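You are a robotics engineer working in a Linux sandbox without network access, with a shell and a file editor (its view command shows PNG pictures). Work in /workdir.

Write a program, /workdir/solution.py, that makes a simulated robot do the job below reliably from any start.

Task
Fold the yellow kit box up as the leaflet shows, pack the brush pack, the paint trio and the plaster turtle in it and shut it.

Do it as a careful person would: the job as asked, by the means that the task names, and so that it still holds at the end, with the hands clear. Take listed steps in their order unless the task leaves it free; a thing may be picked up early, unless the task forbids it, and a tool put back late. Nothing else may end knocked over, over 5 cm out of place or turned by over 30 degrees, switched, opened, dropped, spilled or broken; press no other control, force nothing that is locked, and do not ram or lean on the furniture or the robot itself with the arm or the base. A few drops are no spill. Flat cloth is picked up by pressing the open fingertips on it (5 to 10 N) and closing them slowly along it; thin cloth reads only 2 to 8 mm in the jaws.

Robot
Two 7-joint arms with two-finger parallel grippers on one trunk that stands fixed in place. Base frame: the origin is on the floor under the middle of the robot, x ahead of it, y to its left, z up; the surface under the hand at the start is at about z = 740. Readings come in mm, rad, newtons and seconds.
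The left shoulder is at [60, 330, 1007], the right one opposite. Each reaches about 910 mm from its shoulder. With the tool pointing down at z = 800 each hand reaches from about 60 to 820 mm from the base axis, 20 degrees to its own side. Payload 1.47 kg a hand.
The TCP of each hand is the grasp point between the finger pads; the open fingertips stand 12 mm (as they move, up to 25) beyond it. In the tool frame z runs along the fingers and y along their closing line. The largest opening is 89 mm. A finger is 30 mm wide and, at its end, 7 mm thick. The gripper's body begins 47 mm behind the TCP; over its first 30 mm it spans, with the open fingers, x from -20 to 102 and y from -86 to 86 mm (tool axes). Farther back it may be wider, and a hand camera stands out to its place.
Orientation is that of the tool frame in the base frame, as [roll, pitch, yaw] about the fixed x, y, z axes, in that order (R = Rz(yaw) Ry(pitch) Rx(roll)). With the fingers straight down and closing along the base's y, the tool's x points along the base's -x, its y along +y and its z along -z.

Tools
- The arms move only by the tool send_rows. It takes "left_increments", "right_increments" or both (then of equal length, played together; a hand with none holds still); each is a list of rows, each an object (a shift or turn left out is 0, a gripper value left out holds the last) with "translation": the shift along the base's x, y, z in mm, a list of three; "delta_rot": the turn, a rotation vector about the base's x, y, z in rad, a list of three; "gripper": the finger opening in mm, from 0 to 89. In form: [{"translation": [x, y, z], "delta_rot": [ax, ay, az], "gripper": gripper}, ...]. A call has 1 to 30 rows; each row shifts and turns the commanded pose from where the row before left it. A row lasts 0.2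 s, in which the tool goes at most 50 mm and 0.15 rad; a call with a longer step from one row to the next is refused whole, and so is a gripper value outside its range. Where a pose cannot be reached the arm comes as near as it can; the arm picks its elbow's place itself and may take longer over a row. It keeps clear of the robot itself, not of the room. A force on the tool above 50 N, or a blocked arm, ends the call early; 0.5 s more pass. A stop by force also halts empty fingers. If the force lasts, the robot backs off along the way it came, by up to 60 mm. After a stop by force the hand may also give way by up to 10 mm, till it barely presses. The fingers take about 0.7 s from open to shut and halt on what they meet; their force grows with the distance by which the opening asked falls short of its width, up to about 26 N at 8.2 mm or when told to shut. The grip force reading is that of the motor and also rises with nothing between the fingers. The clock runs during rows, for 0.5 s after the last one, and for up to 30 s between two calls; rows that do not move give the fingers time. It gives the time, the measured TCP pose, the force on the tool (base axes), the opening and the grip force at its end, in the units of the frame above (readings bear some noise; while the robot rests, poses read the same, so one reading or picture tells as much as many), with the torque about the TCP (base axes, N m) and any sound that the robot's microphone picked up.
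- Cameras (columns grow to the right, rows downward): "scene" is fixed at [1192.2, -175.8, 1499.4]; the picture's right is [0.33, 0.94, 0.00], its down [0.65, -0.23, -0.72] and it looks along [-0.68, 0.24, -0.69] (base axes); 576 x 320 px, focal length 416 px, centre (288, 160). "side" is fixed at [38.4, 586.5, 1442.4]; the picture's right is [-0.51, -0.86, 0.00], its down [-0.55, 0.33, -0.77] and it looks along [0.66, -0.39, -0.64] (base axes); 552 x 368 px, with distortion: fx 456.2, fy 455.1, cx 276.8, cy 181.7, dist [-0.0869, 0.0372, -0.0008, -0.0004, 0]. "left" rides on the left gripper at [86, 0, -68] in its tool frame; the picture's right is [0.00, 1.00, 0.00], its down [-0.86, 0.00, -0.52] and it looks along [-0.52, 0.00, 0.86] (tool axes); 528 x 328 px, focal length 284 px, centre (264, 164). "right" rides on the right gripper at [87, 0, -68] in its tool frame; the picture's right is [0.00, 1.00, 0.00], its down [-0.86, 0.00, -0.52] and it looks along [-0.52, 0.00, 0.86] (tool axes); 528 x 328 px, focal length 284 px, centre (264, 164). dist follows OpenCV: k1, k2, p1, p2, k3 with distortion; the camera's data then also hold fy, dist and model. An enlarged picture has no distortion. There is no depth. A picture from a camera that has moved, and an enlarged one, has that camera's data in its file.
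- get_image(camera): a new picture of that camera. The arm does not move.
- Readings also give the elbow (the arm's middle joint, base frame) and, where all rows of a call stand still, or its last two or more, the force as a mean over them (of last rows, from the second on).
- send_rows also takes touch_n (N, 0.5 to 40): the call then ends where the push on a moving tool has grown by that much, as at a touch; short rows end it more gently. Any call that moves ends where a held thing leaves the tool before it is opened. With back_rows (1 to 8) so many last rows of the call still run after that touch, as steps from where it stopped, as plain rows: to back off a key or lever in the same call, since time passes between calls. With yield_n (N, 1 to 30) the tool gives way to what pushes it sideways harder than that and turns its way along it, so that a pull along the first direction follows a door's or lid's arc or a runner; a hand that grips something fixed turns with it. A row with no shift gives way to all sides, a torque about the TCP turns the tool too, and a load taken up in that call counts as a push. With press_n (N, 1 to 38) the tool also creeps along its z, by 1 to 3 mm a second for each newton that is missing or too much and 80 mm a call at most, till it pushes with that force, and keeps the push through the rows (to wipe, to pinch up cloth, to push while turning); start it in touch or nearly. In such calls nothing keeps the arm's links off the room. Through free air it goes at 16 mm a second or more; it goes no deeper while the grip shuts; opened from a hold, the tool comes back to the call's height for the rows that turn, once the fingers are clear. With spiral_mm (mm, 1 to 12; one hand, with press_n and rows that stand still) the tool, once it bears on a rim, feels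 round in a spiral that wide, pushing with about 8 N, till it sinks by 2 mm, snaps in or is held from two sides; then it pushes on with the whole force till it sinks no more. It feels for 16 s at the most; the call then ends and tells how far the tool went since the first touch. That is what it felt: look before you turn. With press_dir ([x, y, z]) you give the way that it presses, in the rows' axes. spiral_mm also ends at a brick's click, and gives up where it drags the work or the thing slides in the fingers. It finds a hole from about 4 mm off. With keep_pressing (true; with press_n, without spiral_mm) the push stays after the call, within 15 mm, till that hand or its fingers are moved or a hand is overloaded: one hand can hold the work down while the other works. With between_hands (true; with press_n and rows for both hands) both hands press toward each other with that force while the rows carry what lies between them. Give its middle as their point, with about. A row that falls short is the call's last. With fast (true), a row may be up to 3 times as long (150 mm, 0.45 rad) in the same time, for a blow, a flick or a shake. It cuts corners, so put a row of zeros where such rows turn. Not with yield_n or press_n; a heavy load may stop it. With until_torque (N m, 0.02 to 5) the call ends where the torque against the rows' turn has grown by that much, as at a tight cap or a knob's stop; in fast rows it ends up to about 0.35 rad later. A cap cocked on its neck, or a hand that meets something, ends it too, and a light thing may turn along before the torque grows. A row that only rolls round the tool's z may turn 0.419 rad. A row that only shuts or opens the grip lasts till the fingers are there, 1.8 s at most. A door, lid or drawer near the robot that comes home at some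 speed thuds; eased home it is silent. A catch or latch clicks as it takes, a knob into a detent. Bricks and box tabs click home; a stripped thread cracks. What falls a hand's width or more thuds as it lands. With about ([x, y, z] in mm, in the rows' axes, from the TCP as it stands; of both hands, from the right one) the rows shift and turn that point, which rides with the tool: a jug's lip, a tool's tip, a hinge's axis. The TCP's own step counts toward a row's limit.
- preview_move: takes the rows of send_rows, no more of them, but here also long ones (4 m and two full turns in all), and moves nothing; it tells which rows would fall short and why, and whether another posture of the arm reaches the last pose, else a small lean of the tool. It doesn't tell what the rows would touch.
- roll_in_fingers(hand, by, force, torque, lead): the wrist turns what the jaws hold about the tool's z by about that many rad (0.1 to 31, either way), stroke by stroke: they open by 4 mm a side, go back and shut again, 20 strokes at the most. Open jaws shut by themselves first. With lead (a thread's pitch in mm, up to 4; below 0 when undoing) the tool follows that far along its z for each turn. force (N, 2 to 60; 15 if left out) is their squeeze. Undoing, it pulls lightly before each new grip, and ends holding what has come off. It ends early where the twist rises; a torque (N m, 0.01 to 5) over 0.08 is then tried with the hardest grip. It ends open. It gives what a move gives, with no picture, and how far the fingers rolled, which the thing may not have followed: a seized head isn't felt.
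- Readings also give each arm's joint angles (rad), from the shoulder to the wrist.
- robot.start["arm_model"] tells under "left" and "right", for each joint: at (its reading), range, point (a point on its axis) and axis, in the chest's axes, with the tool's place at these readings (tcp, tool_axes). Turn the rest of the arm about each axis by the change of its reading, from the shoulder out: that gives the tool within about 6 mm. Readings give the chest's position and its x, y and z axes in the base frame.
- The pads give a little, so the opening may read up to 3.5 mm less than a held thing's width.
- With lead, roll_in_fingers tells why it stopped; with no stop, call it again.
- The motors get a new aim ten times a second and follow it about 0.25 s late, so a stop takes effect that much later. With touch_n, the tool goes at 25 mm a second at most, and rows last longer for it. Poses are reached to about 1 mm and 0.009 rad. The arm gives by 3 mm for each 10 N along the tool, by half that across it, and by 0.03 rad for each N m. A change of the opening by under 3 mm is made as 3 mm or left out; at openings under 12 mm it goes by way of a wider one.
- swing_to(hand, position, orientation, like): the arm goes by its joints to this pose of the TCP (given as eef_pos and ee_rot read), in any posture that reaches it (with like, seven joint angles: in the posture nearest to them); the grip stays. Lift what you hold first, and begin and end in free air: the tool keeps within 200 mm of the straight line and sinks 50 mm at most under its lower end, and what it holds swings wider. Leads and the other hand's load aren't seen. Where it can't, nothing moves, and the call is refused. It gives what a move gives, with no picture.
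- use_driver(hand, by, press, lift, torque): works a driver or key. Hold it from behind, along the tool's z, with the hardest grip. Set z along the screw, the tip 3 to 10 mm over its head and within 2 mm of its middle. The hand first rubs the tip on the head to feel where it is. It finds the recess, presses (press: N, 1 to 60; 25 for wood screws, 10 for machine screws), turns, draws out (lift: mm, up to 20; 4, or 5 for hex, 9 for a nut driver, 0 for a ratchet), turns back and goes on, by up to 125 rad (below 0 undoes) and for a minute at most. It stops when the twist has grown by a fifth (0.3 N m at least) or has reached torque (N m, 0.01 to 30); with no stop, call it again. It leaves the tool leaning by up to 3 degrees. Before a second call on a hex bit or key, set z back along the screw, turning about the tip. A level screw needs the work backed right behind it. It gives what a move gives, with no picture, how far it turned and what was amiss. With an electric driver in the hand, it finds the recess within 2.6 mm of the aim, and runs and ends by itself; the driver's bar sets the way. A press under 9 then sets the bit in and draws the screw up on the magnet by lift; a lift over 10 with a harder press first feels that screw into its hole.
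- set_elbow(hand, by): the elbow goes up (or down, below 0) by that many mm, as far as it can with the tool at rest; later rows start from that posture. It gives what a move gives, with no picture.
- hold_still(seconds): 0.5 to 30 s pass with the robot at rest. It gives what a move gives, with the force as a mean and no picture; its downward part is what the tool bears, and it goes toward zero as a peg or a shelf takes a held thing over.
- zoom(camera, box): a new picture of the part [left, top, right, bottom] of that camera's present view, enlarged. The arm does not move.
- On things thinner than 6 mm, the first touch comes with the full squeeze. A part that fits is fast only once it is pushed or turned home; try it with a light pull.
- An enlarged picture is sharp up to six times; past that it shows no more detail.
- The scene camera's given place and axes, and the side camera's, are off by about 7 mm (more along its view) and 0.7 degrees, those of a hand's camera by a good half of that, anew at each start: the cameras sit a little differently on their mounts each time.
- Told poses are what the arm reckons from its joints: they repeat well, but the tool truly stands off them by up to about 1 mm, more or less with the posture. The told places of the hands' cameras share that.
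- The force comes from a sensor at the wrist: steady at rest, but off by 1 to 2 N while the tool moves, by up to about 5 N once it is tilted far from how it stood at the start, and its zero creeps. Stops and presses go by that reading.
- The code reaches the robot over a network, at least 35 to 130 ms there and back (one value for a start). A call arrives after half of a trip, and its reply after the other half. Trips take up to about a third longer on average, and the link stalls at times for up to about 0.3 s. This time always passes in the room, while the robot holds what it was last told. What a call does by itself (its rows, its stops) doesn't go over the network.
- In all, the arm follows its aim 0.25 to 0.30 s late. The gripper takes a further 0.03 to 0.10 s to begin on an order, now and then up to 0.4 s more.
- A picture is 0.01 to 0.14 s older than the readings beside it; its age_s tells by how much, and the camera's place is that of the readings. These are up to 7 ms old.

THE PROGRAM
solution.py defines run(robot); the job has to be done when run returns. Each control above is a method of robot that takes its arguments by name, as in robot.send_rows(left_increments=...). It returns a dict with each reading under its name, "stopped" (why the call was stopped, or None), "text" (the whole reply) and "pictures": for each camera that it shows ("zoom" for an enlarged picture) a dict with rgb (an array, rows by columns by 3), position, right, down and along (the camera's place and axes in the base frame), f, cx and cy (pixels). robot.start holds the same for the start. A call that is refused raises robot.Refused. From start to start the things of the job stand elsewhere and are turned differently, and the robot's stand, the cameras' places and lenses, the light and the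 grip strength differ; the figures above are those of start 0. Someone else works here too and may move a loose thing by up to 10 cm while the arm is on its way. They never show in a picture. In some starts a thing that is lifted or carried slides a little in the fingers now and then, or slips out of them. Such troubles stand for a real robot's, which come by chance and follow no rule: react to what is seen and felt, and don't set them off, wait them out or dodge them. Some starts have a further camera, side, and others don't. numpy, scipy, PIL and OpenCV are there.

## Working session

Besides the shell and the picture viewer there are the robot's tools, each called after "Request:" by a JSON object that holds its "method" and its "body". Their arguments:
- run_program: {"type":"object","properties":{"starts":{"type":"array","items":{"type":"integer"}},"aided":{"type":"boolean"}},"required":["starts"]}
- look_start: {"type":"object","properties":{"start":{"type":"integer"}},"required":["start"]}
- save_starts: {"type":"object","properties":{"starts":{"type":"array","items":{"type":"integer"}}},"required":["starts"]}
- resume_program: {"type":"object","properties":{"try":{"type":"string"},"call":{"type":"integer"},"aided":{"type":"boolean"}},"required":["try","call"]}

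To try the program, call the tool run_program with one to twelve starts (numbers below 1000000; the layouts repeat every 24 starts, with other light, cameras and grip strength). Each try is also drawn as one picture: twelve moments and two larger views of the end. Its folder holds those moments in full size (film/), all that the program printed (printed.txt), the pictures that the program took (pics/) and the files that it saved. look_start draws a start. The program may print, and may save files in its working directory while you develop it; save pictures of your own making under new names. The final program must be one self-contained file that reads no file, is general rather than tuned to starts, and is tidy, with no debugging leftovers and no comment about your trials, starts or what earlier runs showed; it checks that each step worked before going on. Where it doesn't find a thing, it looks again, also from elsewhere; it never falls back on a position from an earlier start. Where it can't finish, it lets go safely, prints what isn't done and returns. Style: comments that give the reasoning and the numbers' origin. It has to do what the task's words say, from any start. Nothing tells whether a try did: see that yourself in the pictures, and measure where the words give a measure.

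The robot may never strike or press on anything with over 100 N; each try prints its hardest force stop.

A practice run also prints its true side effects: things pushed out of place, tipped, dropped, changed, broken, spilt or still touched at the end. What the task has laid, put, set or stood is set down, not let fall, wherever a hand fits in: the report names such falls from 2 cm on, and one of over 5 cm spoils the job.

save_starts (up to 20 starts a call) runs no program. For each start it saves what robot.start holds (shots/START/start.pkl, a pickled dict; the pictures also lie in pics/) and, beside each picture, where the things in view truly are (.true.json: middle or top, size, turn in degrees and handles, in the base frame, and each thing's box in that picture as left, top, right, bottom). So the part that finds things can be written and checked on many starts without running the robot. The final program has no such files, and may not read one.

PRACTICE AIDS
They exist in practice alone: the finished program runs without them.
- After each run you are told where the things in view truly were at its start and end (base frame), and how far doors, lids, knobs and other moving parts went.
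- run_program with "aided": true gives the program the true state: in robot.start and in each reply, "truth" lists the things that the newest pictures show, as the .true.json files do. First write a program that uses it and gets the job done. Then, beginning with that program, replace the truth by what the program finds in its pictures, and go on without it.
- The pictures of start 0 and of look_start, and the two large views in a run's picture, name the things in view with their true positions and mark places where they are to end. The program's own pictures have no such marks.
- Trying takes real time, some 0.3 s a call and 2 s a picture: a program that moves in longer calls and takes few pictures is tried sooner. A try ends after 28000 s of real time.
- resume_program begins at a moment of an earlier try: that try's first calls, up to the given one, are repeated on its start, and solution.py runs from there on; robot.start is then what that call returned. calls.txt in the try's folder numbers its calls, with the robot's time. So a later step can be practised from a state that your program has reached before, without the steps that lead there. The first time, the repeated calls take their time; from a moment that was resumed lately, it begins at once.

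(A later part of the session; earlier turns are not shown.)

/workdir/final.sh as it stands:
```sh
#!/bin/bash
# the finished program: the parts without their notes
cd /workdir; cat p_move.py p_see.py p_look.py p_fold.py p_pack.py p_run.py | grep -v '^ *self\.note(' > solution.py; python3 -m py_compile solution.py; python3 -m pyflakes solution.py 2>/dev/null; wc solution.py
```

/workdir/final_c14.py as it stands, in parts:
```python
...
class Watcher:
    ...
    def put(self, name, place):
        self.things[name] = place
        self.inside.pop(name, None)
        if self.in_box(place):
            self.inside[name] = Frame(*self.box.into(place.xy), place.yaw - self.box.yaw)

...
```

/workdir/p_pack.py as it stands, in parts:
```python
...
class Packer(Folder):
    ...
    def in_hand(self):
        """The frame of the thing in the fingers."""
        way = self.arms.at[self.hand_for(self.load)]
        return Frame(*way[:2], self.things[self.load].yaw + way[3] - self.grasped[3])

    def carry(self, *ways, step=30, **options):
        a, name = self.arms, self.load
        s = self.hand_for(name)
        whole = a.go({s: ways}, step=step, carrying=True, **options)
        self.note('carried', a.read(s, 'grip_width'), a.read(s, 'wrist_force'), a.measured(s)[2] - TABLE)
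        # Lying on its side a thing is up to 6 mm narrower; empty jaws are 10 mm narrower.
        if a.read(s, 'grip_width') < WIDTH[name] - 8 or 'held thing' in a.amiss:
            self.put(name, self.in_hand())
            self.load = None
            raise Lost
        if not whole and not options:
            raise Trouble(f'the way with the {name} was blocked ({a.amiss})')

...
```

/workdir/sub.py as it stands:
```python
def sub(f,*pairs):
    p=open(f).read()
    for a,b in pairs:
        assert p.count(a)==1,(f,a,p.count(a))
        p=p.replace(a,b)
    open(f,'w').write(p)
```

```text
truly, at the end (base frame, mm): yellow kit box middle [487.0, 1.0, 741.0], turned 90.0 degrees; brush pack middle [510.0, 18.0, 750.0], turned -90.0 degrees; yellow kit box inside top [483.0, 1.0, 742.0], turned 90.0 degrees; paint trio middle [476.0, -54.0, 751.0], turned 175.0 degrees; plaster turtle middle [466.0, 16.0, 751.0], turned -180.0 degrees; yellow kit box right wall top middle [486.0, 90.0, 797.0], turned to 89.9 degrees (shut 90.0, open 0.0); yellow kit box left wall top middle [487.0, -88.0, 797.0], turned to 90.0 degrees (shut 90.0, open 0.0); yellow kit box right outer wall middle [486.0, 92.0, 769.0], turned to 89.5 degrees (shut 90.0, open 0.0); yellow kit box right back ear middle [458.0, 89.0, 767.0], turned to 89.5 degrees (shut 90.0, open 0.0); yellow kit box left outer wall middle [487.0, -90.0, 769.0], turned to 89.5 degrees (shut 90.0, open 0.0); yellow kit box left back ear middle [458.0, -88.0, 767.0], turned to 89.5 degrees (shut 90.0, open 0.0); yellow kit box right inner wall middle [486.0, 87.0, 770.0], turned to 90.2 degrees (shut 90.0, open 0.0); yellow kit box right lid wing middle [487.0, 83.0, 774.0], turned to 90.1 degrees (shut 90.0, open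 0.0); yellow kit box left inner wall middle [487.0, -85.0, 770.0], turned to 89.7 degrees (shut 90.0, open 0.0); yellow kit box left lid wing middle [487.0, -82.0, 774.0], turned to 89.3 degrees (shut 90.0, open 0.0); yellow kit box right front ear middle [516.0, 90.0, 768.0], turned to 89.5 degrees (shut 90.0, open 0.0)
truly, parts that move: yellow kit box tuck flap turns from 90 (shut) to 0 (open) degrees: -0 at the start, -26.7 to 133.3 on the way, 88.6 at the end; yellow kit box lid turns from 90 (shut) to 0 (open) degrees: -0 at the start, -3.4 to 91.2 on the way, 91 at the end; yellow kit box right lid wing turns from 90 (shut) to 0 (open) degrees: 0 at the start, 0 to 158.7 on the way, 90.1 at the end; yellow kit box left front ear turns from 90 (shut) to 0 (open) degrees: -0 at the start, -28 to 159.7 on the way, 89.5 at the end; yellow kit box left lid wing turns from 90 (shut) to 0 (open) degrees: 0 at the start, -0.7 to 155.6 on the way, 89.3 at the end; yellow kit box back wall turns from 90 (shut) to 0 (open) degrees: -0 at the start, -0.1 to 156.1 on the way, 91.4 at the end; yellow kit box right back ear turns from 90 (shut) to 0 (open) degrees: 0 at the start, -41.4 to 159 on the way, 89.5 at the end; yellow kit box left inner wall turns from 90 (shut) to 0 (open) degrees: -0 at the start, -0 to 105.6 on the way, 89.7 at the end
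The box is folded, packed and shut.

start 246: the program ran to its end; ended at 731 s after 404 calls; force stops 0; side effects: none; picture: runs/071_start246/film.png
truly, at the start (base frame, mm): yellow kit box middle [582.0, 88.0, 741.0], turned -146.0 degrees; brush pack middle [726.0, -296.0, 748.0], turned -91.0 degrees; yellow kit box inside top [584.0, 85.0, 742.0], turned -146.0 degrees; paint trio middle [599.0, -296.0, 749.0], turned 166.0 degrees; plaster turtle middle [617.0, 304.0, 749.0], turned 31.0 degrees; yellow kit box front wall middle [537.0, 154.0, 741.0], turned to 0.0 degrees (shut 90.0, open 0.0); yellow kit box right front ear middle [446.0, 91.0, 741.0], turned to -0.0 degrees (shut 90.0, open 0.0); yellow kit box right inner wall middle [433.0, -12.0, 741.0], turned to 0.0 degrees (shut 90.0, open 0.0); yellow kit box right back ear middle [534.0, -39.0, 741.0], turned to 0.0 degrees (shut 90.0, open 0.0); yellow kit box right lid wing middle [586.0, -103.0, 741.0], turned to 0.0 degrees (shut 90.0, open 0.0); yellow kit box right wall top middle [458.0, 4.0, 741.0], turned to 0.0 degrees (shut 90.0, open 0.0); yellow kit box left front ear middle [630.0, 215.0, 741.0], turned to -0.0 degrees (shut 90.0, open 0.0); yellow kit box right outer wall middle [483.0, 21.0, 741.0], turned to -0.0 degrees (shut 90.0, open 0.0); yellow kit box left outer wall middle [680.0, 155.0, 741.0], turned to -0.0 degrees (shut 90.0, open 0.0); yellow kit box left wall top middle [705.0, 172.0, 741.0], turned to 0.0 degrees (shut 90.0, open 0.0); yellow kit box back wall middle [627.0, 22.0, 741.0], turned to -0.0 degrees (shut 90.0, open 0.0)
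truly, at the end (base frame, mm): yellow kit box middle [488.0, -2.0, 741.0], turned 91.0 degrees; brush pack middle [513.0, 15.0, 750.0], turned -90.0 degrees; yellow kit box inside top [484.0, -2.0, 742.0], turned 91.0 degrees; paint trio middle [480.0, -59.0, 751.0], turned 175.0 degrees; plaster turtle middle [466.0, 13.0, 751.0], turned 178.0 degrees; yellow kit box left wall top middle [490.0, -90.0, 797.0], turned to 90.8 degrees (shut 90.0, open 0.0); yellow kit box right wall top middle [486.0, 87.0, 797.0], turned to 88.1 degrees (shut 90.0, open 0.0); yellow kit box left back ear middle [461.0, -91.0, 767.0], turned to 89.5 degrees (shut 90.0, open 0.0); yellow kit box left outer wall middle [490.0, -93.0, 769.0], turned to 89.5 degrees (shut 90.0, open 0.0); yellow kit box right outer wall middle [486.0, 89.0, 769.0], turned to 89.6 degrees (shut 90.0, open 0.0); yellow kit box right back ear middle [457.0, 86.0, 767.0], turned to 89.5 degrees (shut 90.0, open 0.0); yellow kit box left inner wall middle [490.0, -88.0, 769.0], turned to 88.9 degrees (shut 90.0, open 0.0); yellow kit box left lid wing middle [490.0, -84.0, 774.0], turned to 89.3 degrees (shut 90.0, open 0.0); yellow kit box right lid wing middle [486.0, 81.0, 774.0], turned to 89.0 degrees (shut 90.0, open 0.0); yellow kit box left front ear middle [519.0, -90.0, 768.0], turned to 89.5 degrees (shut 90.0, open 0.0); yellow kit box lid middle [488.0, -2.0, 795.0], turned to 91.0 degrees (shut 90.0, open 0.0)
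truly, parts that move: yellow kit box front wall turns from 90 (shut) to 0 (open) degrees: 0 at the start, 0 to 153 on the way, 89.1 at the end; yellow kit box right front ear turns from 90 (shut) to 0 (open) degrees: -0 at the start, -27.5 to 161.1 on the way, 89.5 at the end; yellow kit box right inner wall turns from 90 (shut) to 0 (open) degrees: 0 at the start, 0 to 105.4 on the way, 92.1 at the end; yellow kit box right back ear turns from 90 (shut) to 0 (open) degrees: 0 at the start, -42.9 to 157.6 on the way, 89.5 at the end; yellow kit box right lid wing turns from 90 (shut) to 0 (open) degrees: 0 at the start, -0.3 to 156.3 on the way, 89 at the end; yellow kit box right wall top turns from 90 (shut) to 0 (open) degrees: 0 at the start, -2.8 to 102.1 on the way, 88.1 at the end; yellow kit box left front ear turns from 90 (shut) to 0 (open) degrees: -0 at the start, -27.5 to 160 on the way, 89.5 at the end; yellow kit box right outer wall turns from 90 (shut) to 0 (open) degrees: -0 at the start, -0.6 to 90.5 on the way, 89.6 at the end
The box is folded, packed and shut.

start 247: the program ran to its end; ended at 720 s after 405 calls; force stops 0; side effects: none; picture: runs/071_start247/film.png
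truly, at the start (base frame, mm): yellow kit box middle [548.0, 30.0, 741.0], turned -126.0 degrees; brush pack middle [501.0, -236.0, 748.0], turned 145.0 degrees; yellow kit box inside top [551.0, 28.0, 742.0], turned -126.0 degrees; paint trio middle [691.0, -254.0, 749.0], turned 29.0 degrees; plaster turtle middle [553.0, 285.0, 749.0], turned 145.0 degrees; yellow kit box right inner wall middle [444.0, -115.0, 741.0], turned to 0.0 degrees (shut 90.0, open 0.0); yellow kit box right wall top middle [461.0, -91.0, 741.0], turned to 0.0 degrees (shut 90.0, open 0.0); yellow kit box front wall middle [483.0, 77.0, 741.0], turned to 0.0 degrees (shut 90.0, open 0.0); yellow kit box right outer wall middle [479.0, -66.0, 741.0], turned to -0.0 degrees (shut 90.0, open 0.0); yellow kit box right front ear middle [420.0, -14.0, 741.0], turned to -0.0 degrees (shut 90.0, open 0.0); yellow kit box right back ear middle [547.0, -106.0, 741.0], turned to 0.0 degrees (shut 90.0, open 0.0); yellow kit box left front ear middle [549.0, 166.0, 741.0], turned to -0.0 degrees (shut 90.0, open 0.0); yellow kit box right lid wing middle [618.0, -147.0, 741.0], turned to 0.0 degrees (shut 90.0, open 0.0); yellow kit box left outer wall middle [617.0, 127.0, 741.0], turned to -0.0 degrees (shut 90.0, open 0.0); yellow kit box back wall middle [613.0, -16.0, 741.0], turned to -0.0 degrees (shut 90.0, open 0.0); yellow kit box left wall top middle [635.0, 152.0, 741.0], turned to 0.0 degrees (shut 90.0, open 0.0)
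truly, at the end (base frame, mm): yellow kit box middle [485.0, 1.0, 741.0], turned 90.0 degrees; brush pack middle [509.0, 19.0, 750.0], turned 90.0 degrees; yellow kit box inside top [481.0, 1.0, 742.0], turned 90.0 degrees; paint trio middle [477.0, -54.0, 751.0], turned -6.0 degrees; plaster turtle middle [464.0, 16.0, 751.0], turned -179.0 degrees; yellow kit box right wall top middle [485.0, 89.0, 797.0], turned to 88.3 degrees (shut 90.0, open 0.0); yellow kit box left wall top middle [485.0, -88.0, 797.0], turned to 95.6 degrees (shut 90.0, open 0.0); yellow kit box right outer wall middle [485.0, 92.0, 769.0], turned to 89.6 degrees (shut 90.0, open 0.0); yellow kit box right back ear middle [456.0, 89.0, 767.0], turned to 89.5 degrees (shut 90.0, open 0.0); yellow kit box left outer wall middle [485.0, -90.0, 769.0], turned to 89.6 degrees (shut 90.0, open 0.0); yellow kit box left back ear middle [457.0, -88.0, 767.0], turned to 89.5 degrees (shut 90.0, open 0.0); yellow kit box right lid wing middle [486.0, 84.0, 774.0], turned to 88.3 degrees (shut 90.0, open 0.0); yellow kit box left lid wing middle [486.0, -82.0, 774.0], turned to 88.4 degrees (shut 90.0, open 0.0); yellow kit box left inner wall middle [485.0, -86.0, 769.0], turned to 84.1 degrees (shut 90.0, open 0.0); yellow kit box right front ear middle [515.0, 89.0, 768.0], turned to 89.5 degrees (shut 90.0, open 0.0); yellow kit box left front ear middle [515.0, -88.0, 768.0], turned to 89.5 degrees (shut 90.0, open 0.0)
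truly, parts that move: yellow kit box right inner wall turns from 90 (shut) to 0 (open) degrees: 0 at the start, 0 to 104.8 on the way, 91.8 at the end; yellow kit box right wall top turns from 90 (shut) to 0 (open) degrees: 0 at the start, -3.4 to 101.2 on the way, 88.3 at the end; yellow kit box front wall turns from 90 (shut) to 0 (open) degrees: 0 at the start, 0 to 153.2 on the way, 89.1 at the end; yellow kit box right outer wall turns from 90 (shut) to 0 (open) degrees: -0 at the start, -0.7 to 90.5 on the way, 89.6 at the end; yellow kit box right front ear turns from 90 (shut) to 0 (open) degrees: -0 at the start, -27.5 to 161.2 on the way, 89.5 at the end; yellow kit box right back ear turns from 90 (shut) to 0 (open) degrees: 0 at the start, -48.3 to 157.1 on the way, 89.5 at the end; yellow kit box left front ear turns from 90 (shut) to 0 (open) degrees: -0 at the start, -27.5 to 164.3 on the way, 89.5 at the end; yellow kit box right lid wing turns from 90 (shut) to 0 (open) degrees: 0 at the start, -0.3 to 156.2 on the way, 88.3 at the end
The box is folded, packed and shut.

start 248: the program ran to its end; ended at 736 s after 399 calls; force stops 0; side effects: none; picture: runs/071_start248/film.png
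truly, at the start (base frame, mm): yellow kit box middle [482.0, -216.0, 741.0], turned -39.0 degrees; brush pack middle [735.0, -396.0, 748.0], turned 93.0 degrees; yellow kit box inside top [485.0, -213.0, 742.0], turned -39.0 degrees; paint trio middle [643.0, -424.0, 749.0], turned 53.0 degrees; plaster turtle middle [583.0, 197.0, 749.0], turned -38.0 degrees; yellow kit box left lid wing middle [504.0, -27.0, 741.0], turned to 0.0 degrees (shut 90.0, open 0.0); yellow kit box left back ear middle [446.0, -85.0, 741.0], turned to 0.0 degrees (shut 90.0, open 0.0); yellow kit box lid middle [583.0, -93.0, 741.0], turned to -0.0 degrees (shut 90.0, open 0.0); yellow kit box right front ear middle [519.0, -347.0, 741.0], turned to -0.0 degrees (shut 90.0, open 0.0); yellow kit box tuck flap middle [631.0, -35.0, 741.0], turned to -0.0 degrees (shut 90.0, open 0.0); yellow kit box back wall middle [533.0, -154.0, 741.0], turned to -0.0 degrees (shut 90.0, open 0.0); yellow kit box right wall top middle [598.0, -311.0, 741.0], turned to 0.0 degrees (shut 90.0, open 0.0); yellow kit box right outer wall middle [575.0, -292.0, 741.0], turned to -0.0 degrees (shut 90.0, open 0.0); yellow kit box right inner wall middle [621.0, -330.0, 741.0], turned to 0.0 degrees (shut 90.0, open 0.0); yellow kit box front wall middle [432.0, -278.0, 741.0], turned to 0.0 degrees (shut 90.0, open 0.0); yellow kit box left outer wall middle [390.0, -141.0, 741.0], turned to -0.0 degrees (shut 90.0, open 0.0)
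truly, at the end (base frame, mm): yellow kit box middle [486.0, 1.0, 741.0], turned 90.0 degrees; brush pack middle [510.0, 17.0, 750.0], turned 90.0 degrees; yellow kit box inside top [482.0, 1.0, 742.0], turned 90.0 degrees; paint trio middle [478.0, -54.0, 751.0], turned 174.0 degrees; plaster turtle middle [465.0, 15.0, 751.0], turned 180.0 degrees; yellow kit box right wall top middle [486.0, 89.0, 797.0], turned to 90.1 degrees (shut 90.0, open 0.0); yellow kit box left wall top middle [485.0, -88.0, 797.0], turned to 89.3 degrees (shut 90.0, open 0.0); yellow kit box right back ear middle [457.0, 89.0, 767.0], turned to 89.5 degrees (shut 90.0, open 0.0); yellow kit box right outer wall middle [486.0, 92.0, 769.0], turned to 89.5 degrees (shut 90.0, open 0.0); yellow kit box left outer wall middle [485.0, -91.0, 769.0], turned to 89.5 degrees (shut 90.0, open 0.0); yellow kit box left back ear middle [457.0, -88.0, 767.0], turned to 89.5 degrees (shut 90.0, open 0.0); yellow kit box right inner wall middle [486.0, 87.0, 770.0], turned to 90.1 degrees (shut 90.0, open 0.0); yellow kit box right lid wing middle [487.0, 83.0, 774.0], turned to 91.0 degrees (shut 90.0, open 0.0); yellow kit box left lid wing middle [486.0, -83.0, 774.0], turned to 88.4 degrees (shut 90.0, open 0.0); yellow kit box left inner wall middle [485.0, -86.0, 770.0], turned to 90.4 degrees (shut 90.0, open 0.0); yellow kit box right front ear middle [516.0, 89.0, 768.0], turned to 89.5 degrees (shut 90.0, open 0.0)
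truly, parts that move: yellow kit box left lid wing turns from 90 (shut) to 0 (open) degrees: 0 at the start, -4.7 to 155.7 on the way, 88.4 at the end; yellow kit box left back ear turns from 90 (shut) to 0 (open) degrees: 0 at the start, -40 to 157.9 on the way, 89.5 at the end; yellow kit box lid turns from 90 (shut) to 0 (open) degrees: -0 at the start, -3.5 to 91.1 on the way, 91 at the end; yellow kit box right front ear turns from 90 (shut) to 0 (open) degrees: -0 at the start, -27.5 to 159.5 on the way, 89.5 at the end; yellow kit box tuck flap turns from 90 (shut) to 0 (open) degrees: -0 at the start, -27 to 132.8 on the way, 88.6 at the end; yellow kit box back wall turns from 90 (shut) to 0 (open) degrees: -0 at the start, -0.1 to 155.8 on the way, 91.4 at the end; yellow kit box right wall top turns from 90 (shut) to 0 (open) degrees: 0 at the start, -1.5 to 100.2 on the way, 90.1 at the end; yellow kit box right outer wall turns from 90 (shut) to 0 (open) degrees: -0 at the start, -1 to 90.5 on the way, 89.5 at the end
The box is folded, packed and shut.

start 249: the program ran to its end; ended at 747 s after 412 calls; force stops 0; side effects: none; picture: runs/071_start249/film.png
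truly, at the start (base frame, mm): yellow kit box middle [532.0, -116.0, 741.0], turned -87.0 degrees; brush pack middle [695.0, -331.0, 748.0], turned 130.0 degrees; yellow kit box inside top [536.0, -116.0, 742.0], turned -87.0 degrees; paint trio middle [701.0, -184.0, 751.0], turned -114.0 degrees; plaster turtle middle [614.0, 262.0, 749.0], turned -45.0 degrees; yellow kit box right inner wall middle [542.0, -295.0, 741.0], turned to 0.0 degrees (shut 90.0, open 0.0); yellow kit box right wall top middle [540.0, -265.0, 741.0], turned to 0.0 degrees (shut 90.0, open 0.0); yellow kit box right front ear middle [460.0, -231.0, 741.0], turned to -0.0 degrees (shut 90.0, open 0.0); yellow kit box right outer wall middle [539.0, -235.0, 741.0], turned to 0.0 degrees (shut 90.0, open 0.0); yellow kit box right back ear middle [616.0, -223.0, 741.0], turned to 0.0 degrees (shut 90.0, open 0.0); yellow kit box left inner wall middle [523.0, 63.0, 741.0], turned to -0.0 degrees (shut 90.0, open 0.0); yellow kit box left wall top middle [524.0, 33.0, 741.0], turned to -0.0 degrees (shut 90.0, open 0.0); yellow kit box left front ear middle [448.0, -9.0, 741.0], turned to -0.0 degrees (shut 90.0, open 0.0); yellow kit box left outer wall middle [526.0, 3.0, 741.0], turned to -0.0 degrees (shut 90.0, open 0.0); yellow kit box front wall middle [453.0, -120.0, 741.0], turned to -0.0 degrees (shut 90.0, open 0.0); yellow kit box right lid wing middle [698.0, -211.0, 741.0], turned to 0.0 degrees (shut 90.0, open 0.0)
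truly, at the end (base frame, mm): yellow kit box middle [489.0, 2.0, 741.0], turned 90.0 degrees; brush pack middle [512.0, 19.0, 750.0], turned 90.0 degrees; yellow kit box inside top [485.0, 2.0, 742.0], turned 90.0 degrees; paint trio middle [482.0, -52.0, 751.0], turned 175.0 degrees; plaster turtle middle [468.0, 18.0, 751.0], turned -180.0 degrees; yellow kit box right wall top middle [489.0, 90.0, 797.0], turned to 91.5 degrees (shut 90.0, open 0.0); yellow kit box left wall top middle [490.0, -87.0, 797.0], turned to 90.0 degrees (shut 90.0, open 0.0); yellow kit box right outer wall middle [489.0, 93.0, 769.0], turned to 89.6 degrees (shut 90.0, open 0.0); yellow kit box left back ear middle [461.0, -87.0, 767.0], turned to 89.5 degrees (shut 90.0, open 0.0); yellow kit box left outer wall middle [490.0, -89.0, 769.0], turned to 89.5 degrees (shut 90.0, open 0.0); yellow kit box right inner wall middle [489.0, 88.0, 769.0], turned to 88.7 degrees (shut 90.0, open 0.0); yellow kit box right lid wing middle [489.0, 85.0, 774.0], turned to 89.1 degrees (shut 90.0, open 0.0); yellow kit box left inner wall middle [490.0, -84.0, 770.0], turned to 89.7 degrees (shut 90.0, open 0.0); yellow kit box left lid wing middle [491.0, -80.0, 774.0], turned to 91.0 degrees (shut 90.0, open 0.0); yellow kit box left front ear middle [520.0, -87.0, 768.0], turned to 89.5 degrees (shut 90.0, open 0.0); yellow kit box lid middle [490.0, 2.0, 795.0], turned to 91.0 degrees (shut 90.0, open 0.0)
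truly, parts that move: yellow kit box right inner wall turns from 90 (shut) to 0 (open) degrees: 0 at the start, 0 to 96.9 on the way, 88.7 at the end; yellow kit box right wall top turns from 90 (shut) to 0 (open) degrees: 0 at the start, -1.9 to 100.8 on the way, 91.5 at the end; yellow kit box right front ear turns from 90 (shut) to 0 (open) degrees: -0 at the start, -28.6 to 159.6 on the way, 89.5 at the end; yellow kit box right outer wall turns from 90 (shut) to 0 (open) degrees: 0 at the start, -0.1 to 90.5 on the way, 89.6 at the end; yellow kit box right back ear turns from 90 (shut) to 0 (open) degrees: 0 at the start, -36.2 to 160.6 on the way, 89.5 at the end; yellow kit box left inner wall turns from 90 (shut) to 0 (open) degrees: -0 at the start, -0 to 104.8 on the way, 89.7 at the end; yellow kit box left wall top turns from 90 (shut) to 0 (open) degrees: -0 at the start, -1.2 to 102.2 on the way, 90 at the end; yellow kit box left front ear turns from 90 (shut) to 0 (open) degrees: -0 at the start, -28.6 to 163 on the way, 89.5 at the end
The box is folded, packed and shut.

start 250: the program ran to its end; ended at 788 s after 423 calls; force stops 0; side effects: none; picture: runs/071_start250/film.png
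truly, at the start (base frame, mm): yellow kit box middle [506.0, -190.0, 741.0], turned -74.0 degrees; brush pack middle [834.0, -331.0, 748.0], turned -36.0 degrees; yellow kit box inside top [510.0, -189.0, 742.0], turned -74.0 degrees; paint trio middle [675.0, -372.0, 749.0], turned 92.0 degrees; plaster turtle middle [628.0, 143.0, 749.0], turned 177.0 degrees; yellow kit box right front ear middle [461.0, -318.0, 741.0], turned to -0.0 degrees (shut 90.0, open 0.0); yellow kit box left inner wall middle [457.0, -18.0, 741.0], turned to 0.0 degrees (shut 90.0, open 0.0); yellow kit box right wall top middle [547.0, -334.0, 741.0], turned to 0.0 degrees (shut 90.0, open 0.0); yellow kit box right inner wall middle [555.0, -362.0, 741.0], turned to 0.0 degrees (shut 90.0, open 0.0); yellow kit box right outer wall middle [538.0, -304.0, 741.0], turned to -0.0 degrees (shut 90.0, open 0.0); yellow kit box left wall top middle [465.0, -46.0, 741.0], turned to 0.0 degrees (shut 90.0, open 0.0); yellow kit box left outer wall middle [473.0, -75.0, 741.0], turned to -0.0 degrees (shut 90.0, open 0.0); yellow kit box left back ear middle [551.0, -62.0, 741.0], turned to 0.0 degrees (shut 90.0, open 0.0); yellow kit box front wall middle [429.0, -212.0, 741.0], turned to 0.0 degrees (shut 90.0, open 0.0); yellow kit box right back ear middle [611.0, -275.0, 741.0], turned to 0.0 degrees (shut 90.0, open 0.0); yellow kit box left front ear middle [400.0, -105.0, 741.0], turned to -0.0 degrees (shut 90.0, open 0.0)
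truly, at the end (base frame, mm): yellow kit box middle [490.0, 1.0, 741.0], turned 90.0 degrees; brush pack middle [513.0, 18.0, 750.0], turned -89.0 degrees; yellow kit box inside top [486.0, 1.0, 742.0], turned 90.0 degrees; paint trio middle [480.0, -55.0, 751.0], turned 174.0 degrees; plaster turtle middle [468.0, 17.0, 751.0], turned 180.0 degrees; yellow kit box right wall top middle [490.0, 90.0, 797.0], turned to 90.1 degrees (shut 90.0, open 0.0); yellow kit box left wall top middle [491.0, -88.0, 797.0], turned to 90.8 degrees (shut 90.0, open 0.0); yellow kit box right back ear middle [461.0, 90.0, 767.0], turned to 89.5 degrees (shut 90.0, open 0.0); yellow kit box left back ear middle [462.0, -88.0, 767.0], turned to 89.5 degrees (shut 90.0, open 0.0); yellow kit box right outer wall middle [490.0, 92.0, 769.0], turned to 89.6 degrees (shut 90.0, open 0.0); yellow kit box left outer wall middle [491.0, -90.0, 769.0], turned to 89.5 degrees (shut 90.0, open 0.0); yellow kit box right inner wall middle [490.0, 87.0, 770.0], turned to 90.1 degrees (shut 90.0, open 0.0); yellow kit box right lid wing middle [491.0, 84.0, 774.0], turned to 88.6 degrees (shut 90.0, open 0.0); yellow kit box left inner wall middle [491.0, -85.0, 769.0], turned to 88.9 degrees (shut 90.0, open 0.0); yellow kit box left lid wing middle [491.0, -81.0, 774.0], turned to 92.0 degrees (shut 90.0, open 0.0); yellow kit box right front ear middle [520.0, 90.0, 768.0], turned to 89.5 degrees (shut 90.0, open 0.0)
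truly, parts that move: yellow kit box right front ear turns from 90 (shut) to 0 (open) degrees: -0 at the start, -32 to 158.9 on the way, 89.5 at the end; yellow kit box left inner wall turns from 90 (shut) to 0 (open) degrees: 0 at the start, 0 to 105.6 on the way, 88.9 at the end; yellow kit box right wall top turns from 90 (shut) to 0 (open) degrees: 0 at the start, -4.4 to 100.6 on the way, 90.1 at the end; yellow kit box right inner wall turns from 90 (shut) to 0 (open) degrees: 0 at the start, 0 to 105.9 on the way, 90.1 at the end; yellow kit box right outer wall turns from 90 (shut) to 0 (open) degrees: -0 at the start, -0.7 to 90.5 on the way, 89.6 at the end; yellow kit box left wall top turns from 90 (shut) to 0 (open) degrees: 0 at the start, -3 to 102 on the way, 90.8 at the end; yellow kit box left outer wall turns from 90 (shut) to 0 (open) degrees: -0 at the start, -0.1 to 90.5 on the way, 89.5 at the end; yellow kit box left back ear turns from 90 (shut) to 0 (open) degrees: 0 at the start, -42.8 to 160.1 on the way, 89.5 at the end
The box is folded, packed and shut.

start 251: the program ran to its end; ended at 711 s after 389 calls; force stops 0; side effects: none; picture: runs/071_start251/film.png
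truly, at the start (base frame, mm): yellow kit box middle [604.0, 106.0, 741.0], turned 117.0 degrees; brush pack middle [688.0, -213.0, 748.0], turned -84.0 degrees; yellow kit box inside top [600.0, 104.0, 742.0], turned 117.0 degrees; paint trio middle [551.0, -262.0, 749.0], turned 94.0 degrees; plaster turtle middle [438.0, 342.0, 749.0], turned 35.0 degrees; yellow kit box right inner wall middle [523.0, 266.0, 741.0], turned to 0.0 degrees (shut 90.0, open 0.0); yellow kit box right wall top middle [537.0, 239.0, 741.0], turned to 0.0 degrees (shut 90.0, open 0.0); yellow kit box right front ear middle [624.0, 240.0, 741.0], turned to -0.0 degrees (shut 90.0, open 0.0); yellow kit box right outer wall middle [550.0, 212.0, 741.0], turned to -0.0 degrees (shut 90.0, open 0.0); yellow kit box right back ear middle [484.0, 170.0, 741.0], turned to 0.0 degrees (shut 90.0, open 0.0); yellow kit box front wall middle [675.0, 142.0, 741.0], turned to 0.0 degrees (shut 90.0, open 0.0); yellow kit box left lid wing middle [507.0, -58.0, 741.0], turned to 0.0 degrees (shut 90.0, open 0.0); yellow kit box tuck flap middle [394.0, 0.0, 741.0], turned to -0.0 degrees (shut 90.0, open 0.0); yellow kit box right lid wing middle [414.0, 126.0, 741.0], turned to 0.0 degrees (shut 90.0, open 0.0); yellow kit box back wall middle [532.0, 70.0, 741.0], turned to -0.0 degrees (shut 90.0, open 0.0); yellow kit box lid middle [462.0, 35.0, 741.0], turned to -0.0 degrees (shut 90.0, open 0.0)
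truly, at the end (base frame, mm): yellow kit box middle [486.0, 2.0, 741.0], turned 89.0 degrees; brush pack middle [509.0, 20.0, 750.0], turned -90.0 degrees; yellow kit box inside top [482.0, 2.0, 742.0], turned 89.0 degrees; paint trio middle [476.0, -52.0, 751.0], turned 174.0 degrees; plaster turtle middle [464.0, 20.0, 751.0], turned -178.0 degrees; yellow kit box right wall top middle [487.0, 91.0, 797.0], turned to 90.1 degrees (shut 90.0, open 0.0); yellow kit box left wall top middle [485.0, -86.0, 797.0], turned to 89.3 degrees (shut 90.0, open 0.0); yellow kit box right back ear middle [458.0, 91.0, 767.0], turned to 89.5 degrees (shut 90.0, open 0.0); yellow kit box right outer wall middle [487.0, 93.0, 769.0], turned to 89.6 degrees (shut 90.0, open 0.0); yellow kit box right lid wing middle [487.0, 85.0, 774.0], turned to 88.5 degrees (shut 90.0, open 0.0); yellow kit box right inner wall middle [487.0, 89.0, 770.0], turned to 90.1 degrees (shut 90.0, open 0.0); yellow kit box left outer wall middle [485.0, -89.0, 769.0], turned to 89.5 degrees (shut 90.0, open 0.0); yellow kit box left back ear middle [456.0, -86.0, 767.0], turned to 89.5 degrees (shut 90.0, open 0.0); yellow kit box left inner wall middle [485.0, -84.0, 770.0], turned to 90.4 degrees (shut 90.0, open 0.0); yellow kit box right front ear middle [517.0, 91.0, 768.0], turned to 89.5 degrees (shut 90.0, open 0.0); yellow kit box left lid wing middle [486.0, -79.0, 774.0], turned to 92.5 degrees (shut 90.0, open 0.0)
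truly, parts that move: yellow kit box right inner wall turns from 90 (shut) to 0 (open) degrees: 0 at the start, 0 to 96.5 on the way, 90.1 at the end; yellow kit box right wall top turns from 90 (shut) to 0 (open) degrees: 0 at the start, -1.9 to 99.9 on the way, 90.1 at the end; yellow kit box right front ear turns from 90 (shut) to 0 (open) degrees: -0 at the start, -31.9 to 162.9 on the way, 89.5 at the end; yellow kit box right outer wall turns from 90 (shut) to 0 (open) degrees: -0 at the start, -0.2 to 90.5 on the way, 89.6 at the end; yellow kit box right back ear turns from 90 (shut) to 0 (open) degrees: 0 at the start, -40.8 to 156.6 on the way, 89.5 at the end; yellow kit box front wall turns from 90 (shut) to 0 (open) degrees: 0 at the start, 0 to 154.4 on the way, 89.1 at the end; yellow kit box left lid wing turns from 90 (shut) to 0 (open) degrees: 0 at the start, -1.9 to 162.3 on the way, 92.5 at the end; yellow kit box tuck flap turns from 90 (shut) to 0 (open) degrees: -0 at the start, -27.3 to 135.6 on the way, 88.6 at the end
The box is folded, packed and shut.
```

View /workdir/runs/071_start249/film.png

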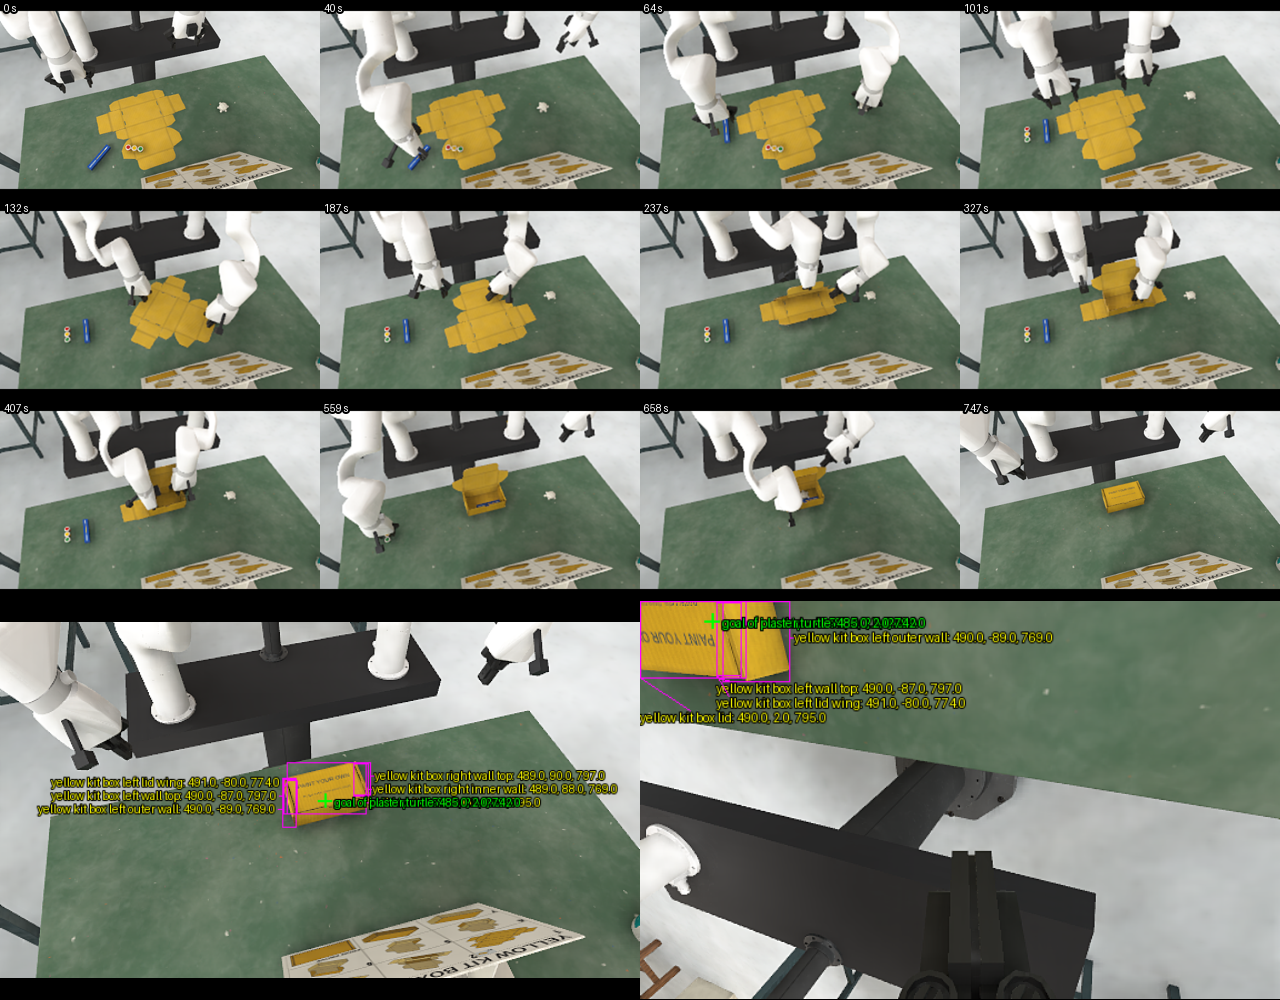

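```bash
cd /workdir && ls runs/071_start249 runs/071_start249/film && head -5 runs/071_start249/calls.txt | cut -c1-300 && for r in runs/071_*; do echo $r $(cat $r/printed.txt) $(grep -c -i "held thing" $r/calls.txt) $(grep -c -i "thud" $r/calls.txt); done
```

```text
runs/071_start249:
calls.txt
film
film.png
pics
printed.txt
solution.py

runs/071_start249/film:
00_0s.png
01_40s.png
02_64s.png
03_101s.png
04_132s.png
05_187s.png
06_237s.png
07_327s.png
08_407s.png
09_559s.png
10_658s.png
11_747s.png
1 4.1 s swing_to
2 8.2 s swing_to
3 9.0 s send_rows
4 9.0 s get_image
5 9.1 s get_image
runs/071_start240 The box is folded, packed and shut. 0 0
runs/071_start241 The box is folded, packed and shut. 0 0
runs/071_start242 The box is folded, packed and shut. 0 0
runs/071_start243 The box is folded, packed and shut. 0 0
runs/071_start244 The box is folded, packed and shut. 0 0
runs/071_start245 The box is folded, packed and shut. 0 0
runs/071_start246 The box is folded, packed and shut. 0 0
runs/071_start247 The box is folded, packed and shut. 0 0
runs/071_start248 The box is folded, packed and shut. 0 0
runs/071_start249 The box is folded, packed and shut. 0 0
runs/071_start250 The box is folded, packed and shut. 0 0
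runs/071_start251 The box is folded, packed and shut. 0 0
```

```bash
cd /workdir && python3 - <<'P'
from sub import sub
sub('p_pack.py',
("""            self.put(name, self.in_hand())
            self.load = None
            raise Lost
""","""            print(f'The {name} is not in the fingers any more; looking for it.')
            self.put(name, self.in_hand())
            self.load = None
            raise Lost
"""))
P
./final.sh; python3 lint.py; diff solution.py final_c14.py; cp solution.py final_c14b.py; md5sum solution.py
```

```text
 1553 10487 76764 solution.py
never used run
1337d1336
<             print(f'The {name} is not in the fingers any more; looking for it.')
31e6194d4fef841468251c34b6efbae1  solution.py
```

Request:
{"method": "run_program", "body": {"starts": [252,253,254,255,256,257,258,259,260,261,262,263], "aided": false}}

```text
start 252: the program ran to its end; ended at 713 s after 385 calls; force stops 0; side effects: none; picture: runs/072_start252/film.png
truly, at the start (base frame, mm): yellow kit box middle [590.0, -32.0, 741.0], turned 148.0 degrees; brush pack middle [768.0, -345.0, 748.0], turned -139.0 degrees; yellow kit box inside top [588.0, -35.0, 742.0], turned 148.0 degrees; paint trio middle [574.0, -314.0, 749.0], turned -55.0 degrees; plaster turtle middle [672.0, 154.0, 749.0], turned 24.0 degrees; yellow kit box right inner wall middle [438.0, 63.0, 741.0], turned to 0.0 degrees (shut 90.0, open 0.0); yellow kit box right wall top middle [463.0, 47.0, 741.0], turned to 0.0 degrees (shut 90.0, open 0.0); yellow kit box tuck flap middle [465.0, -231.0, 741.0], turned to -0.0 degrees (shut 90.0, open 0.0); yellow kit box right front ear middle [537.0, 93.0, 741.0], turned to -0.0 degrees (shut 90.0, open 0.0);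 yellow kit box right outer wall middle [489.0, 31.0, 741.0], turned to -0.0 degrees (shut 90.0, open 0.0); yellow kit box right lid wing middle [417.0, -113.0, 741.0], turned to 0.0 degrees (shut 90.0, open 0.0); yellow kit box lid middle [505.0, -167.0, 741.0], turned to -0.0 degrees (shut 90.0, open 0.0); yellow kit box right back ear middle [454.0, -39.0, 741.0], turned to 0.0 degrees (shut 90.0, open 0.0); yellow kit box back wall middle [547.0, -100.0, 741.0], turned to -0.0 degrees (shut 90.0, open 0.0); yellow kit box left lid wing middle [592.0, -222.0, 741.0], turned to 0.0 degrees (shut 90.0, open 0.0); yellow kit box front wall middle [632.0, 36.0, 741.0], turned to 0.0 degrees (shut 90.0, open 0.0)
truly, at the end (base frame, mm): yellow kit box middle [485.0, 1.0, 741.0], turned 90.0 degrees; brush pack middle [510.0, 18.0, 750.0], turned 89.0 degrees; yellow kit box inside top [481.0, 1.0, 742.0], turned 90.0 degrees; paint trio middle [474.0, -55.0, 751.0], turned -7.0 degrees; plaster turtle middle [463.0, 17.0, 751.0], turned 179.0 degrees; yellow kit box right wall top middle [485.0, 90.0, 797.0], turned to 91.0 degrees (shut 90.0, open 0.0); yellow kit box left wall top middle [484.0, -87.0, 797.0], turned to 89.5 degrees (shut 90.0, open 0.0); yellow kit box right outer wall middle [485.0, 92.0, 769.0], turned to 89.6 degrees (shut 90.0, open 0.0); yellow kit box right back ear middle [457.0, 90.0, 767.0], turned to 89.5 degrees (shut 90.0, open 0.0); yellow kit box left outer wall middle [484.0, -90.0, 769.0], turned to 89.5 degrees (shut 90.0, open 0.0); yellow kit box left back ear middle [455.0, -87.0, 767.0], turned to 89.5 degrees (shut 90.0, open 0.0); yellow kit box right lid wing middle [486.0, 85.0, 774.0], turned to 87.9 degrees (shut 90.0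, open 0.0); yellow kit box right inner wall middle [485.0, 88.0, 769.0], turned to 89.2 degrees (shut 90.0, open 0.0); yellow kit box left inner wall middle [484.0, -85.0, 770.0], turned to 90.2 degrees (shut 90.0, open 0.0); yellow kit box left lid wing middle [485.0, -81.0, 774.0], turned to 91.7 degrees (shut 90.0, open 0.0); yellow kit box right front ear middle [515.0, 90.0, 768.0], turned to 89.5 degrees (shut 90.0, open 0.0)
truly, parts that move: yellow kit box right inner wall turns from 90 (shut) to 0 (open) degrees: 0 at the start, -1.6 to 106.1 on the way, 89.2 at the end; yellow kit box right wall top turns from 90 (shut) to 0 (open) degrees: 0 at the start, -1.8 to 101.3 on the way, 91 at the end; yellow kit box tuck flap turns from 90 (shut) to 0 (open) degrees: -0 at the start, -26.9 to 136 on the way, 88.6 at the end; yellow kit box right front ear turns from 90 (shut) to 0 (open) degrees: -0 at the start, -32.1 to 160.2 on the way, 89.5 at the end; yellow kit box right outer wall turns from 90 (shut) to 0 (open) degrees: -0 at the start, -0.1 to 90.5 on the way, 89.6 at the end; yellow kit box right lid wing turns from 90 (shut) to 0 (open) degrees: 0 at the start, -0.4 to 155.9 on the way, 87.9 at the end; yellow kit box lid turns from 90 (shut) to 0 (open) degrees: -0 at the start, -3.6 to 91 on the way, 91 at the end; yellow kit box right back ear turns from 90 (shut) to 0 (open) degrees: 0 at the start, -37.4 to 158.6 on the way, 89.5 at the end
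The box is folded, packed and shut.

start 253: the program ran to its end; ended at 719 s after 378 calls; force stops 0; side effects: none; picture: runs/072_start253/film.png
truly, at the start (base frame, mm): yellow kit box middle [460.0, 10.0, 741.0], turned -97.0 degrees; brush pack middle [620.0, -250.0, 748.0], turned -126.0 degrees; yellow kit box inside top [464.0, 10.0, 742.0], turned -97.0 degrees; paint trio middle [428.0, -319.0, 749.0], turned 179.0 degrees; plaster turtle middle [620.0, 368.0, 749.0], turned 134.0 degrees; yellow kit box left wall top middle [478.0, 158.0, 741.0], turned to 0.0 degrees (shut 90.0, open 0.0); yellow kit box left front ear middle [395.0, 130.0, 741.0], turned to -0.0 degrees (shut 90.0, open 0.0); yellow kit box left inner wall middle [481.0, 188.0, 741.0], turned to 0.0 degrees (shut 90.0, open 0.0); yellow kit box left outer wall middle [474.0, 128.0, 741.0], turned to -0.0 degrees (shut 90.0, open 0.0); yellow kit box left back ear middle [551.0, 111.0, 741.0], turned to 0.0 degrees (shut 90.0, open 0.0); yellow kit box right inner wall middle [440.0, -168.0, 741.0], turned to 0.0 degrees (shut 90.0, open 0.0); yellow kit box front wall middle [381.0, 19.0, 741.0], turned to 0.0 degrees (shut 90.0, open 0.0); yellow kit box right wall top middle [443.0, -138.0, 741.0], turned to 0.0 degrees (shut 90.0, open 0.0); yellow kit box right outer wall middle [447.0, -108.0, 741.0], turned to -0.0 degrees (shut 90.0, open 0.0); yellow kit box back wall middle [540.0, 1.0, 741.0], turned to -0.0 degrees (shut 90.0, open 0.0); yellow kit box right front ear middle [370.0, -91.0, 741.0], turned to -0.0 degrees (shut 90.0, open 0.0)
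truly, at the end (base frame, mm): yellow kit box middle [489.0, 0.0, 741.0], turned 90.0 degrees; brush pack middle [511.0, 17.0, 750.0], turned 90.0 degrees; yellow kit box inside top [485.0, 0.0, 742.0], turned 90.0 degrees; paint trio middle [479.0, -54.0, 751.0], turned 175.0 degrees; plaster turtle middle [466.0, 16.0, 751.0], turned 178.0 degrees; yellow kit box left wall top middle [488.0, -89.0, 797.0], turned to 93.4 degrees (shut 90.0, open 0.0); yellow kit box right wall top middle [489.0, 88.0, 797.0], turned to 91.2 degrees (shut 90.0, open 0.0); yellow kit box left outer wall middle [488.0, -91.0, 769.0], turned to 89.5 degrees (shut 90.0, open 0.0); yellow kit box left back ear middle [460.0, -89.0, 767.0], turned to 89.5 degrees (shut 90.0, open 0.0); yellow kit box right back ear middle [461.0, 88.0, 767.0], turned to 89.5 degrees (shut 90.0, open 0.0); yellow kit box right outer wall middle [489.0, 91.0, 769.0], turned to 89.6 degrees (shut 90.0, open 0.0); yellow kit box left inner wall middle [488.0, -86.0, 769.0], turned to 86.3 degrees (shut 90.0, open 0.0); yellow kit box right inner wall middle [489.0, 86.0, 769.0], turned to 88.9 degrees (shut 90.0, open 0.0); yellow kit box left lid wing middle [489.0, -82.0, 774.0], turned to 91.5 degrees (shut 90.0, open 0.0); yellow kit box right lid wing middle [490.0, 82.0, 774.0], turned to 89.7 degrees (shut 90.0, open 0.0); yellow kit box left front ear middle [518.0, -89.0, 768.0], turned to 89.5 degrees (shut 90.0, open 0.0)
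truly, parts that move: yellow kit box left wall top turns from 90 (shut) to 0 (open) degrees: 0 at the start, -0.4 to 102.5 on the way, 93.4 at the end; yellow kit box left front ear turns from 90 (shut) to 0 (open) degrees: -0 at the start, -31.8 to 160.1 on the way, 89.5 at the end; yellow kit box left inner wall turns from 90 (shut) to 0 (open) degrees: 0 at the start, -0.1 to 97.2 on the way, 86.3 at the end; yellow kit box left outer wall turns from 90 (shut) to 0 (open) degrees: -0 at the start, -0.1 to 90.5 on the way, 89.5 at the end; yellow kit box left back ear turns from 90 (shut) to 0 (open) degrees: 0 at the start, -33.8 to 159.7 on the way, 89.5 at the end; yellow kit box right inner wall turns from 90 (shut) to 0 (open) degrees: 0 at the start, 0 to 105.9 on the way, 88.9 at the end; yellow kit box front wall turns from 90 (shut) to 0 (open) degrees: 0 at the start, 0 to 154.3 on the way, 89.1 at the end; yellow kit box right wall top turns from 90 (shut) to 0 (open) degrees: 0 at the start, -1.1 to 98.3 on the way, 91.2 at the end
The box is folded, packed and shut.

start 254: the program ran to its end; ended at 743 s after 412 calls; force stops 1, the hardest at 50 N; side effects: none; picture: runs/072_start254/film.png
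truly, at the start (base frame, mm): yellow kit box middle [508.0, 171.0, 741.0], turned -173.0 degrees; brush pack middle [669.0, -300.0, 748.0], turned -66.0 degrees; yellow kit box inside top [509.0, 167.0, 742.0], turned -173.0 degrees; paint trio middle [571.0, -233.0, 749.0], turned 28.0 degrees; plaster turtle middle [705.0, 368.0, 749.0], turned 30.0 degrees; yellow kit box right front ear middle [389.0, 236.0, 741.0], turned to -0.0 degrees (shut 90.0, open 0.0); yellow kit box right outer wall middle [390.0, 157.0, 741.0], turned to -0.0 degrees (shut 90.0, open 0.0); yellow kit box right wall top middle [360.0, 154.0, 741.0], turned to -0.0 degrees (shut 90.0, open 0.0); yellow kit box front wall middle [499.0, 250.0, 741.0], turned to 0.0 degrees (shut 90.0, open 0.0); yellow kit box right inner wall middle [330.0, 150.0, 741.0], turned to -0.0 degrees (shut 90.0, open 0.0); yellow kit box right back ear middle [407.0, 80.0, 741.0], turned to 0.0 degrees (shut 90.0, open 0.0); yellow kit box back wall middle [517.0, 92.0, 741.0], turned to -0.0 degrees (shut 90.0, open 0.0); yellow kit box right lid wing middle [424.0, 0.0, 741.0], turned to 0.0 degrees (shut 90.0, open 0.0); yellow kit box left front ear middle [609.0, 262.0, 741.0], turned to -0.0 degrees (shut 90.0, open 0.0); yellow kit box tuck flap middle [535.0, -62.0, 741.0], turned to -0.0 degrees (shut 90.0, open 0.0); yellow kit box left outer wall middle [626.0, 185.0, 741.0], turned to -0.0 degrees (shut 90.0, open 0.0)
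truly, at the end (base frame, mm): yellow kit box middle [490.0, 2.0, 741.0], turned 90.0 degrees; brush pack middle [513.0, 17.0, 750.0], turned -90.0 degrees; yellow kit box inside top [486.0, 2.0, 742.0], turned 90.0 degrees; paint trio middle [480.0, -54.0, 751.0], turned -5.0 degrees; plaster turtle middle [468.0, 18.0, 751.0], turned -179.0 degrees; yellow kit box right wall top middle [490.0, 90.0, 797.0], turned to 89.2 degrees (shut 90.0, open 0.0); yellow kit box left wall top middle [490.0, -87.0, 797.0], turned to 90.3 degrees (shut 90.0, open 0.0); yellow kit box right back ear middle [462.0, 90.0, 767.0], turned to 89.5 degrees (shut 90.0, open 0.0); yellow kit box right outer wall middle [490.0, 93.0, 769.0], turned to 89.6 degrees (shut 90.0, open 0.0); yellow kit box left back ear middle [461.0, -87.0, 767.0], turned to 89.5 degrees (shut 90.0, open 0.0); yellow kit box left outer wall middle [490.0, -89.0, 769.0], turned to 89.5 degrees (shut 90.0, open 0.0); yellow kit box right inner wall middle [490.0, 88.0, 770.0], turned to 91.0 degrees (shut 90.0, open 0.0); yellow kit box right lid wing middle [491.0, 85.0, 774.0], turned to 88.4 degrees (shut 90.0, open 0.0); yellow kit box left inner wall middle [490.0, -84.0, 770.0], turned to 89.4 degrees (shut 90.0, open 0.0); yellow kit box left lid wing middle [491.0, -81.0, 774.0], turned to 90.2 degrees (shut 90.0, open 0.0); yellow kit box right front ear middle [520.0, 90.0, 768.0], turned to 89.5 degrees (shut 90.0, open 0.0)
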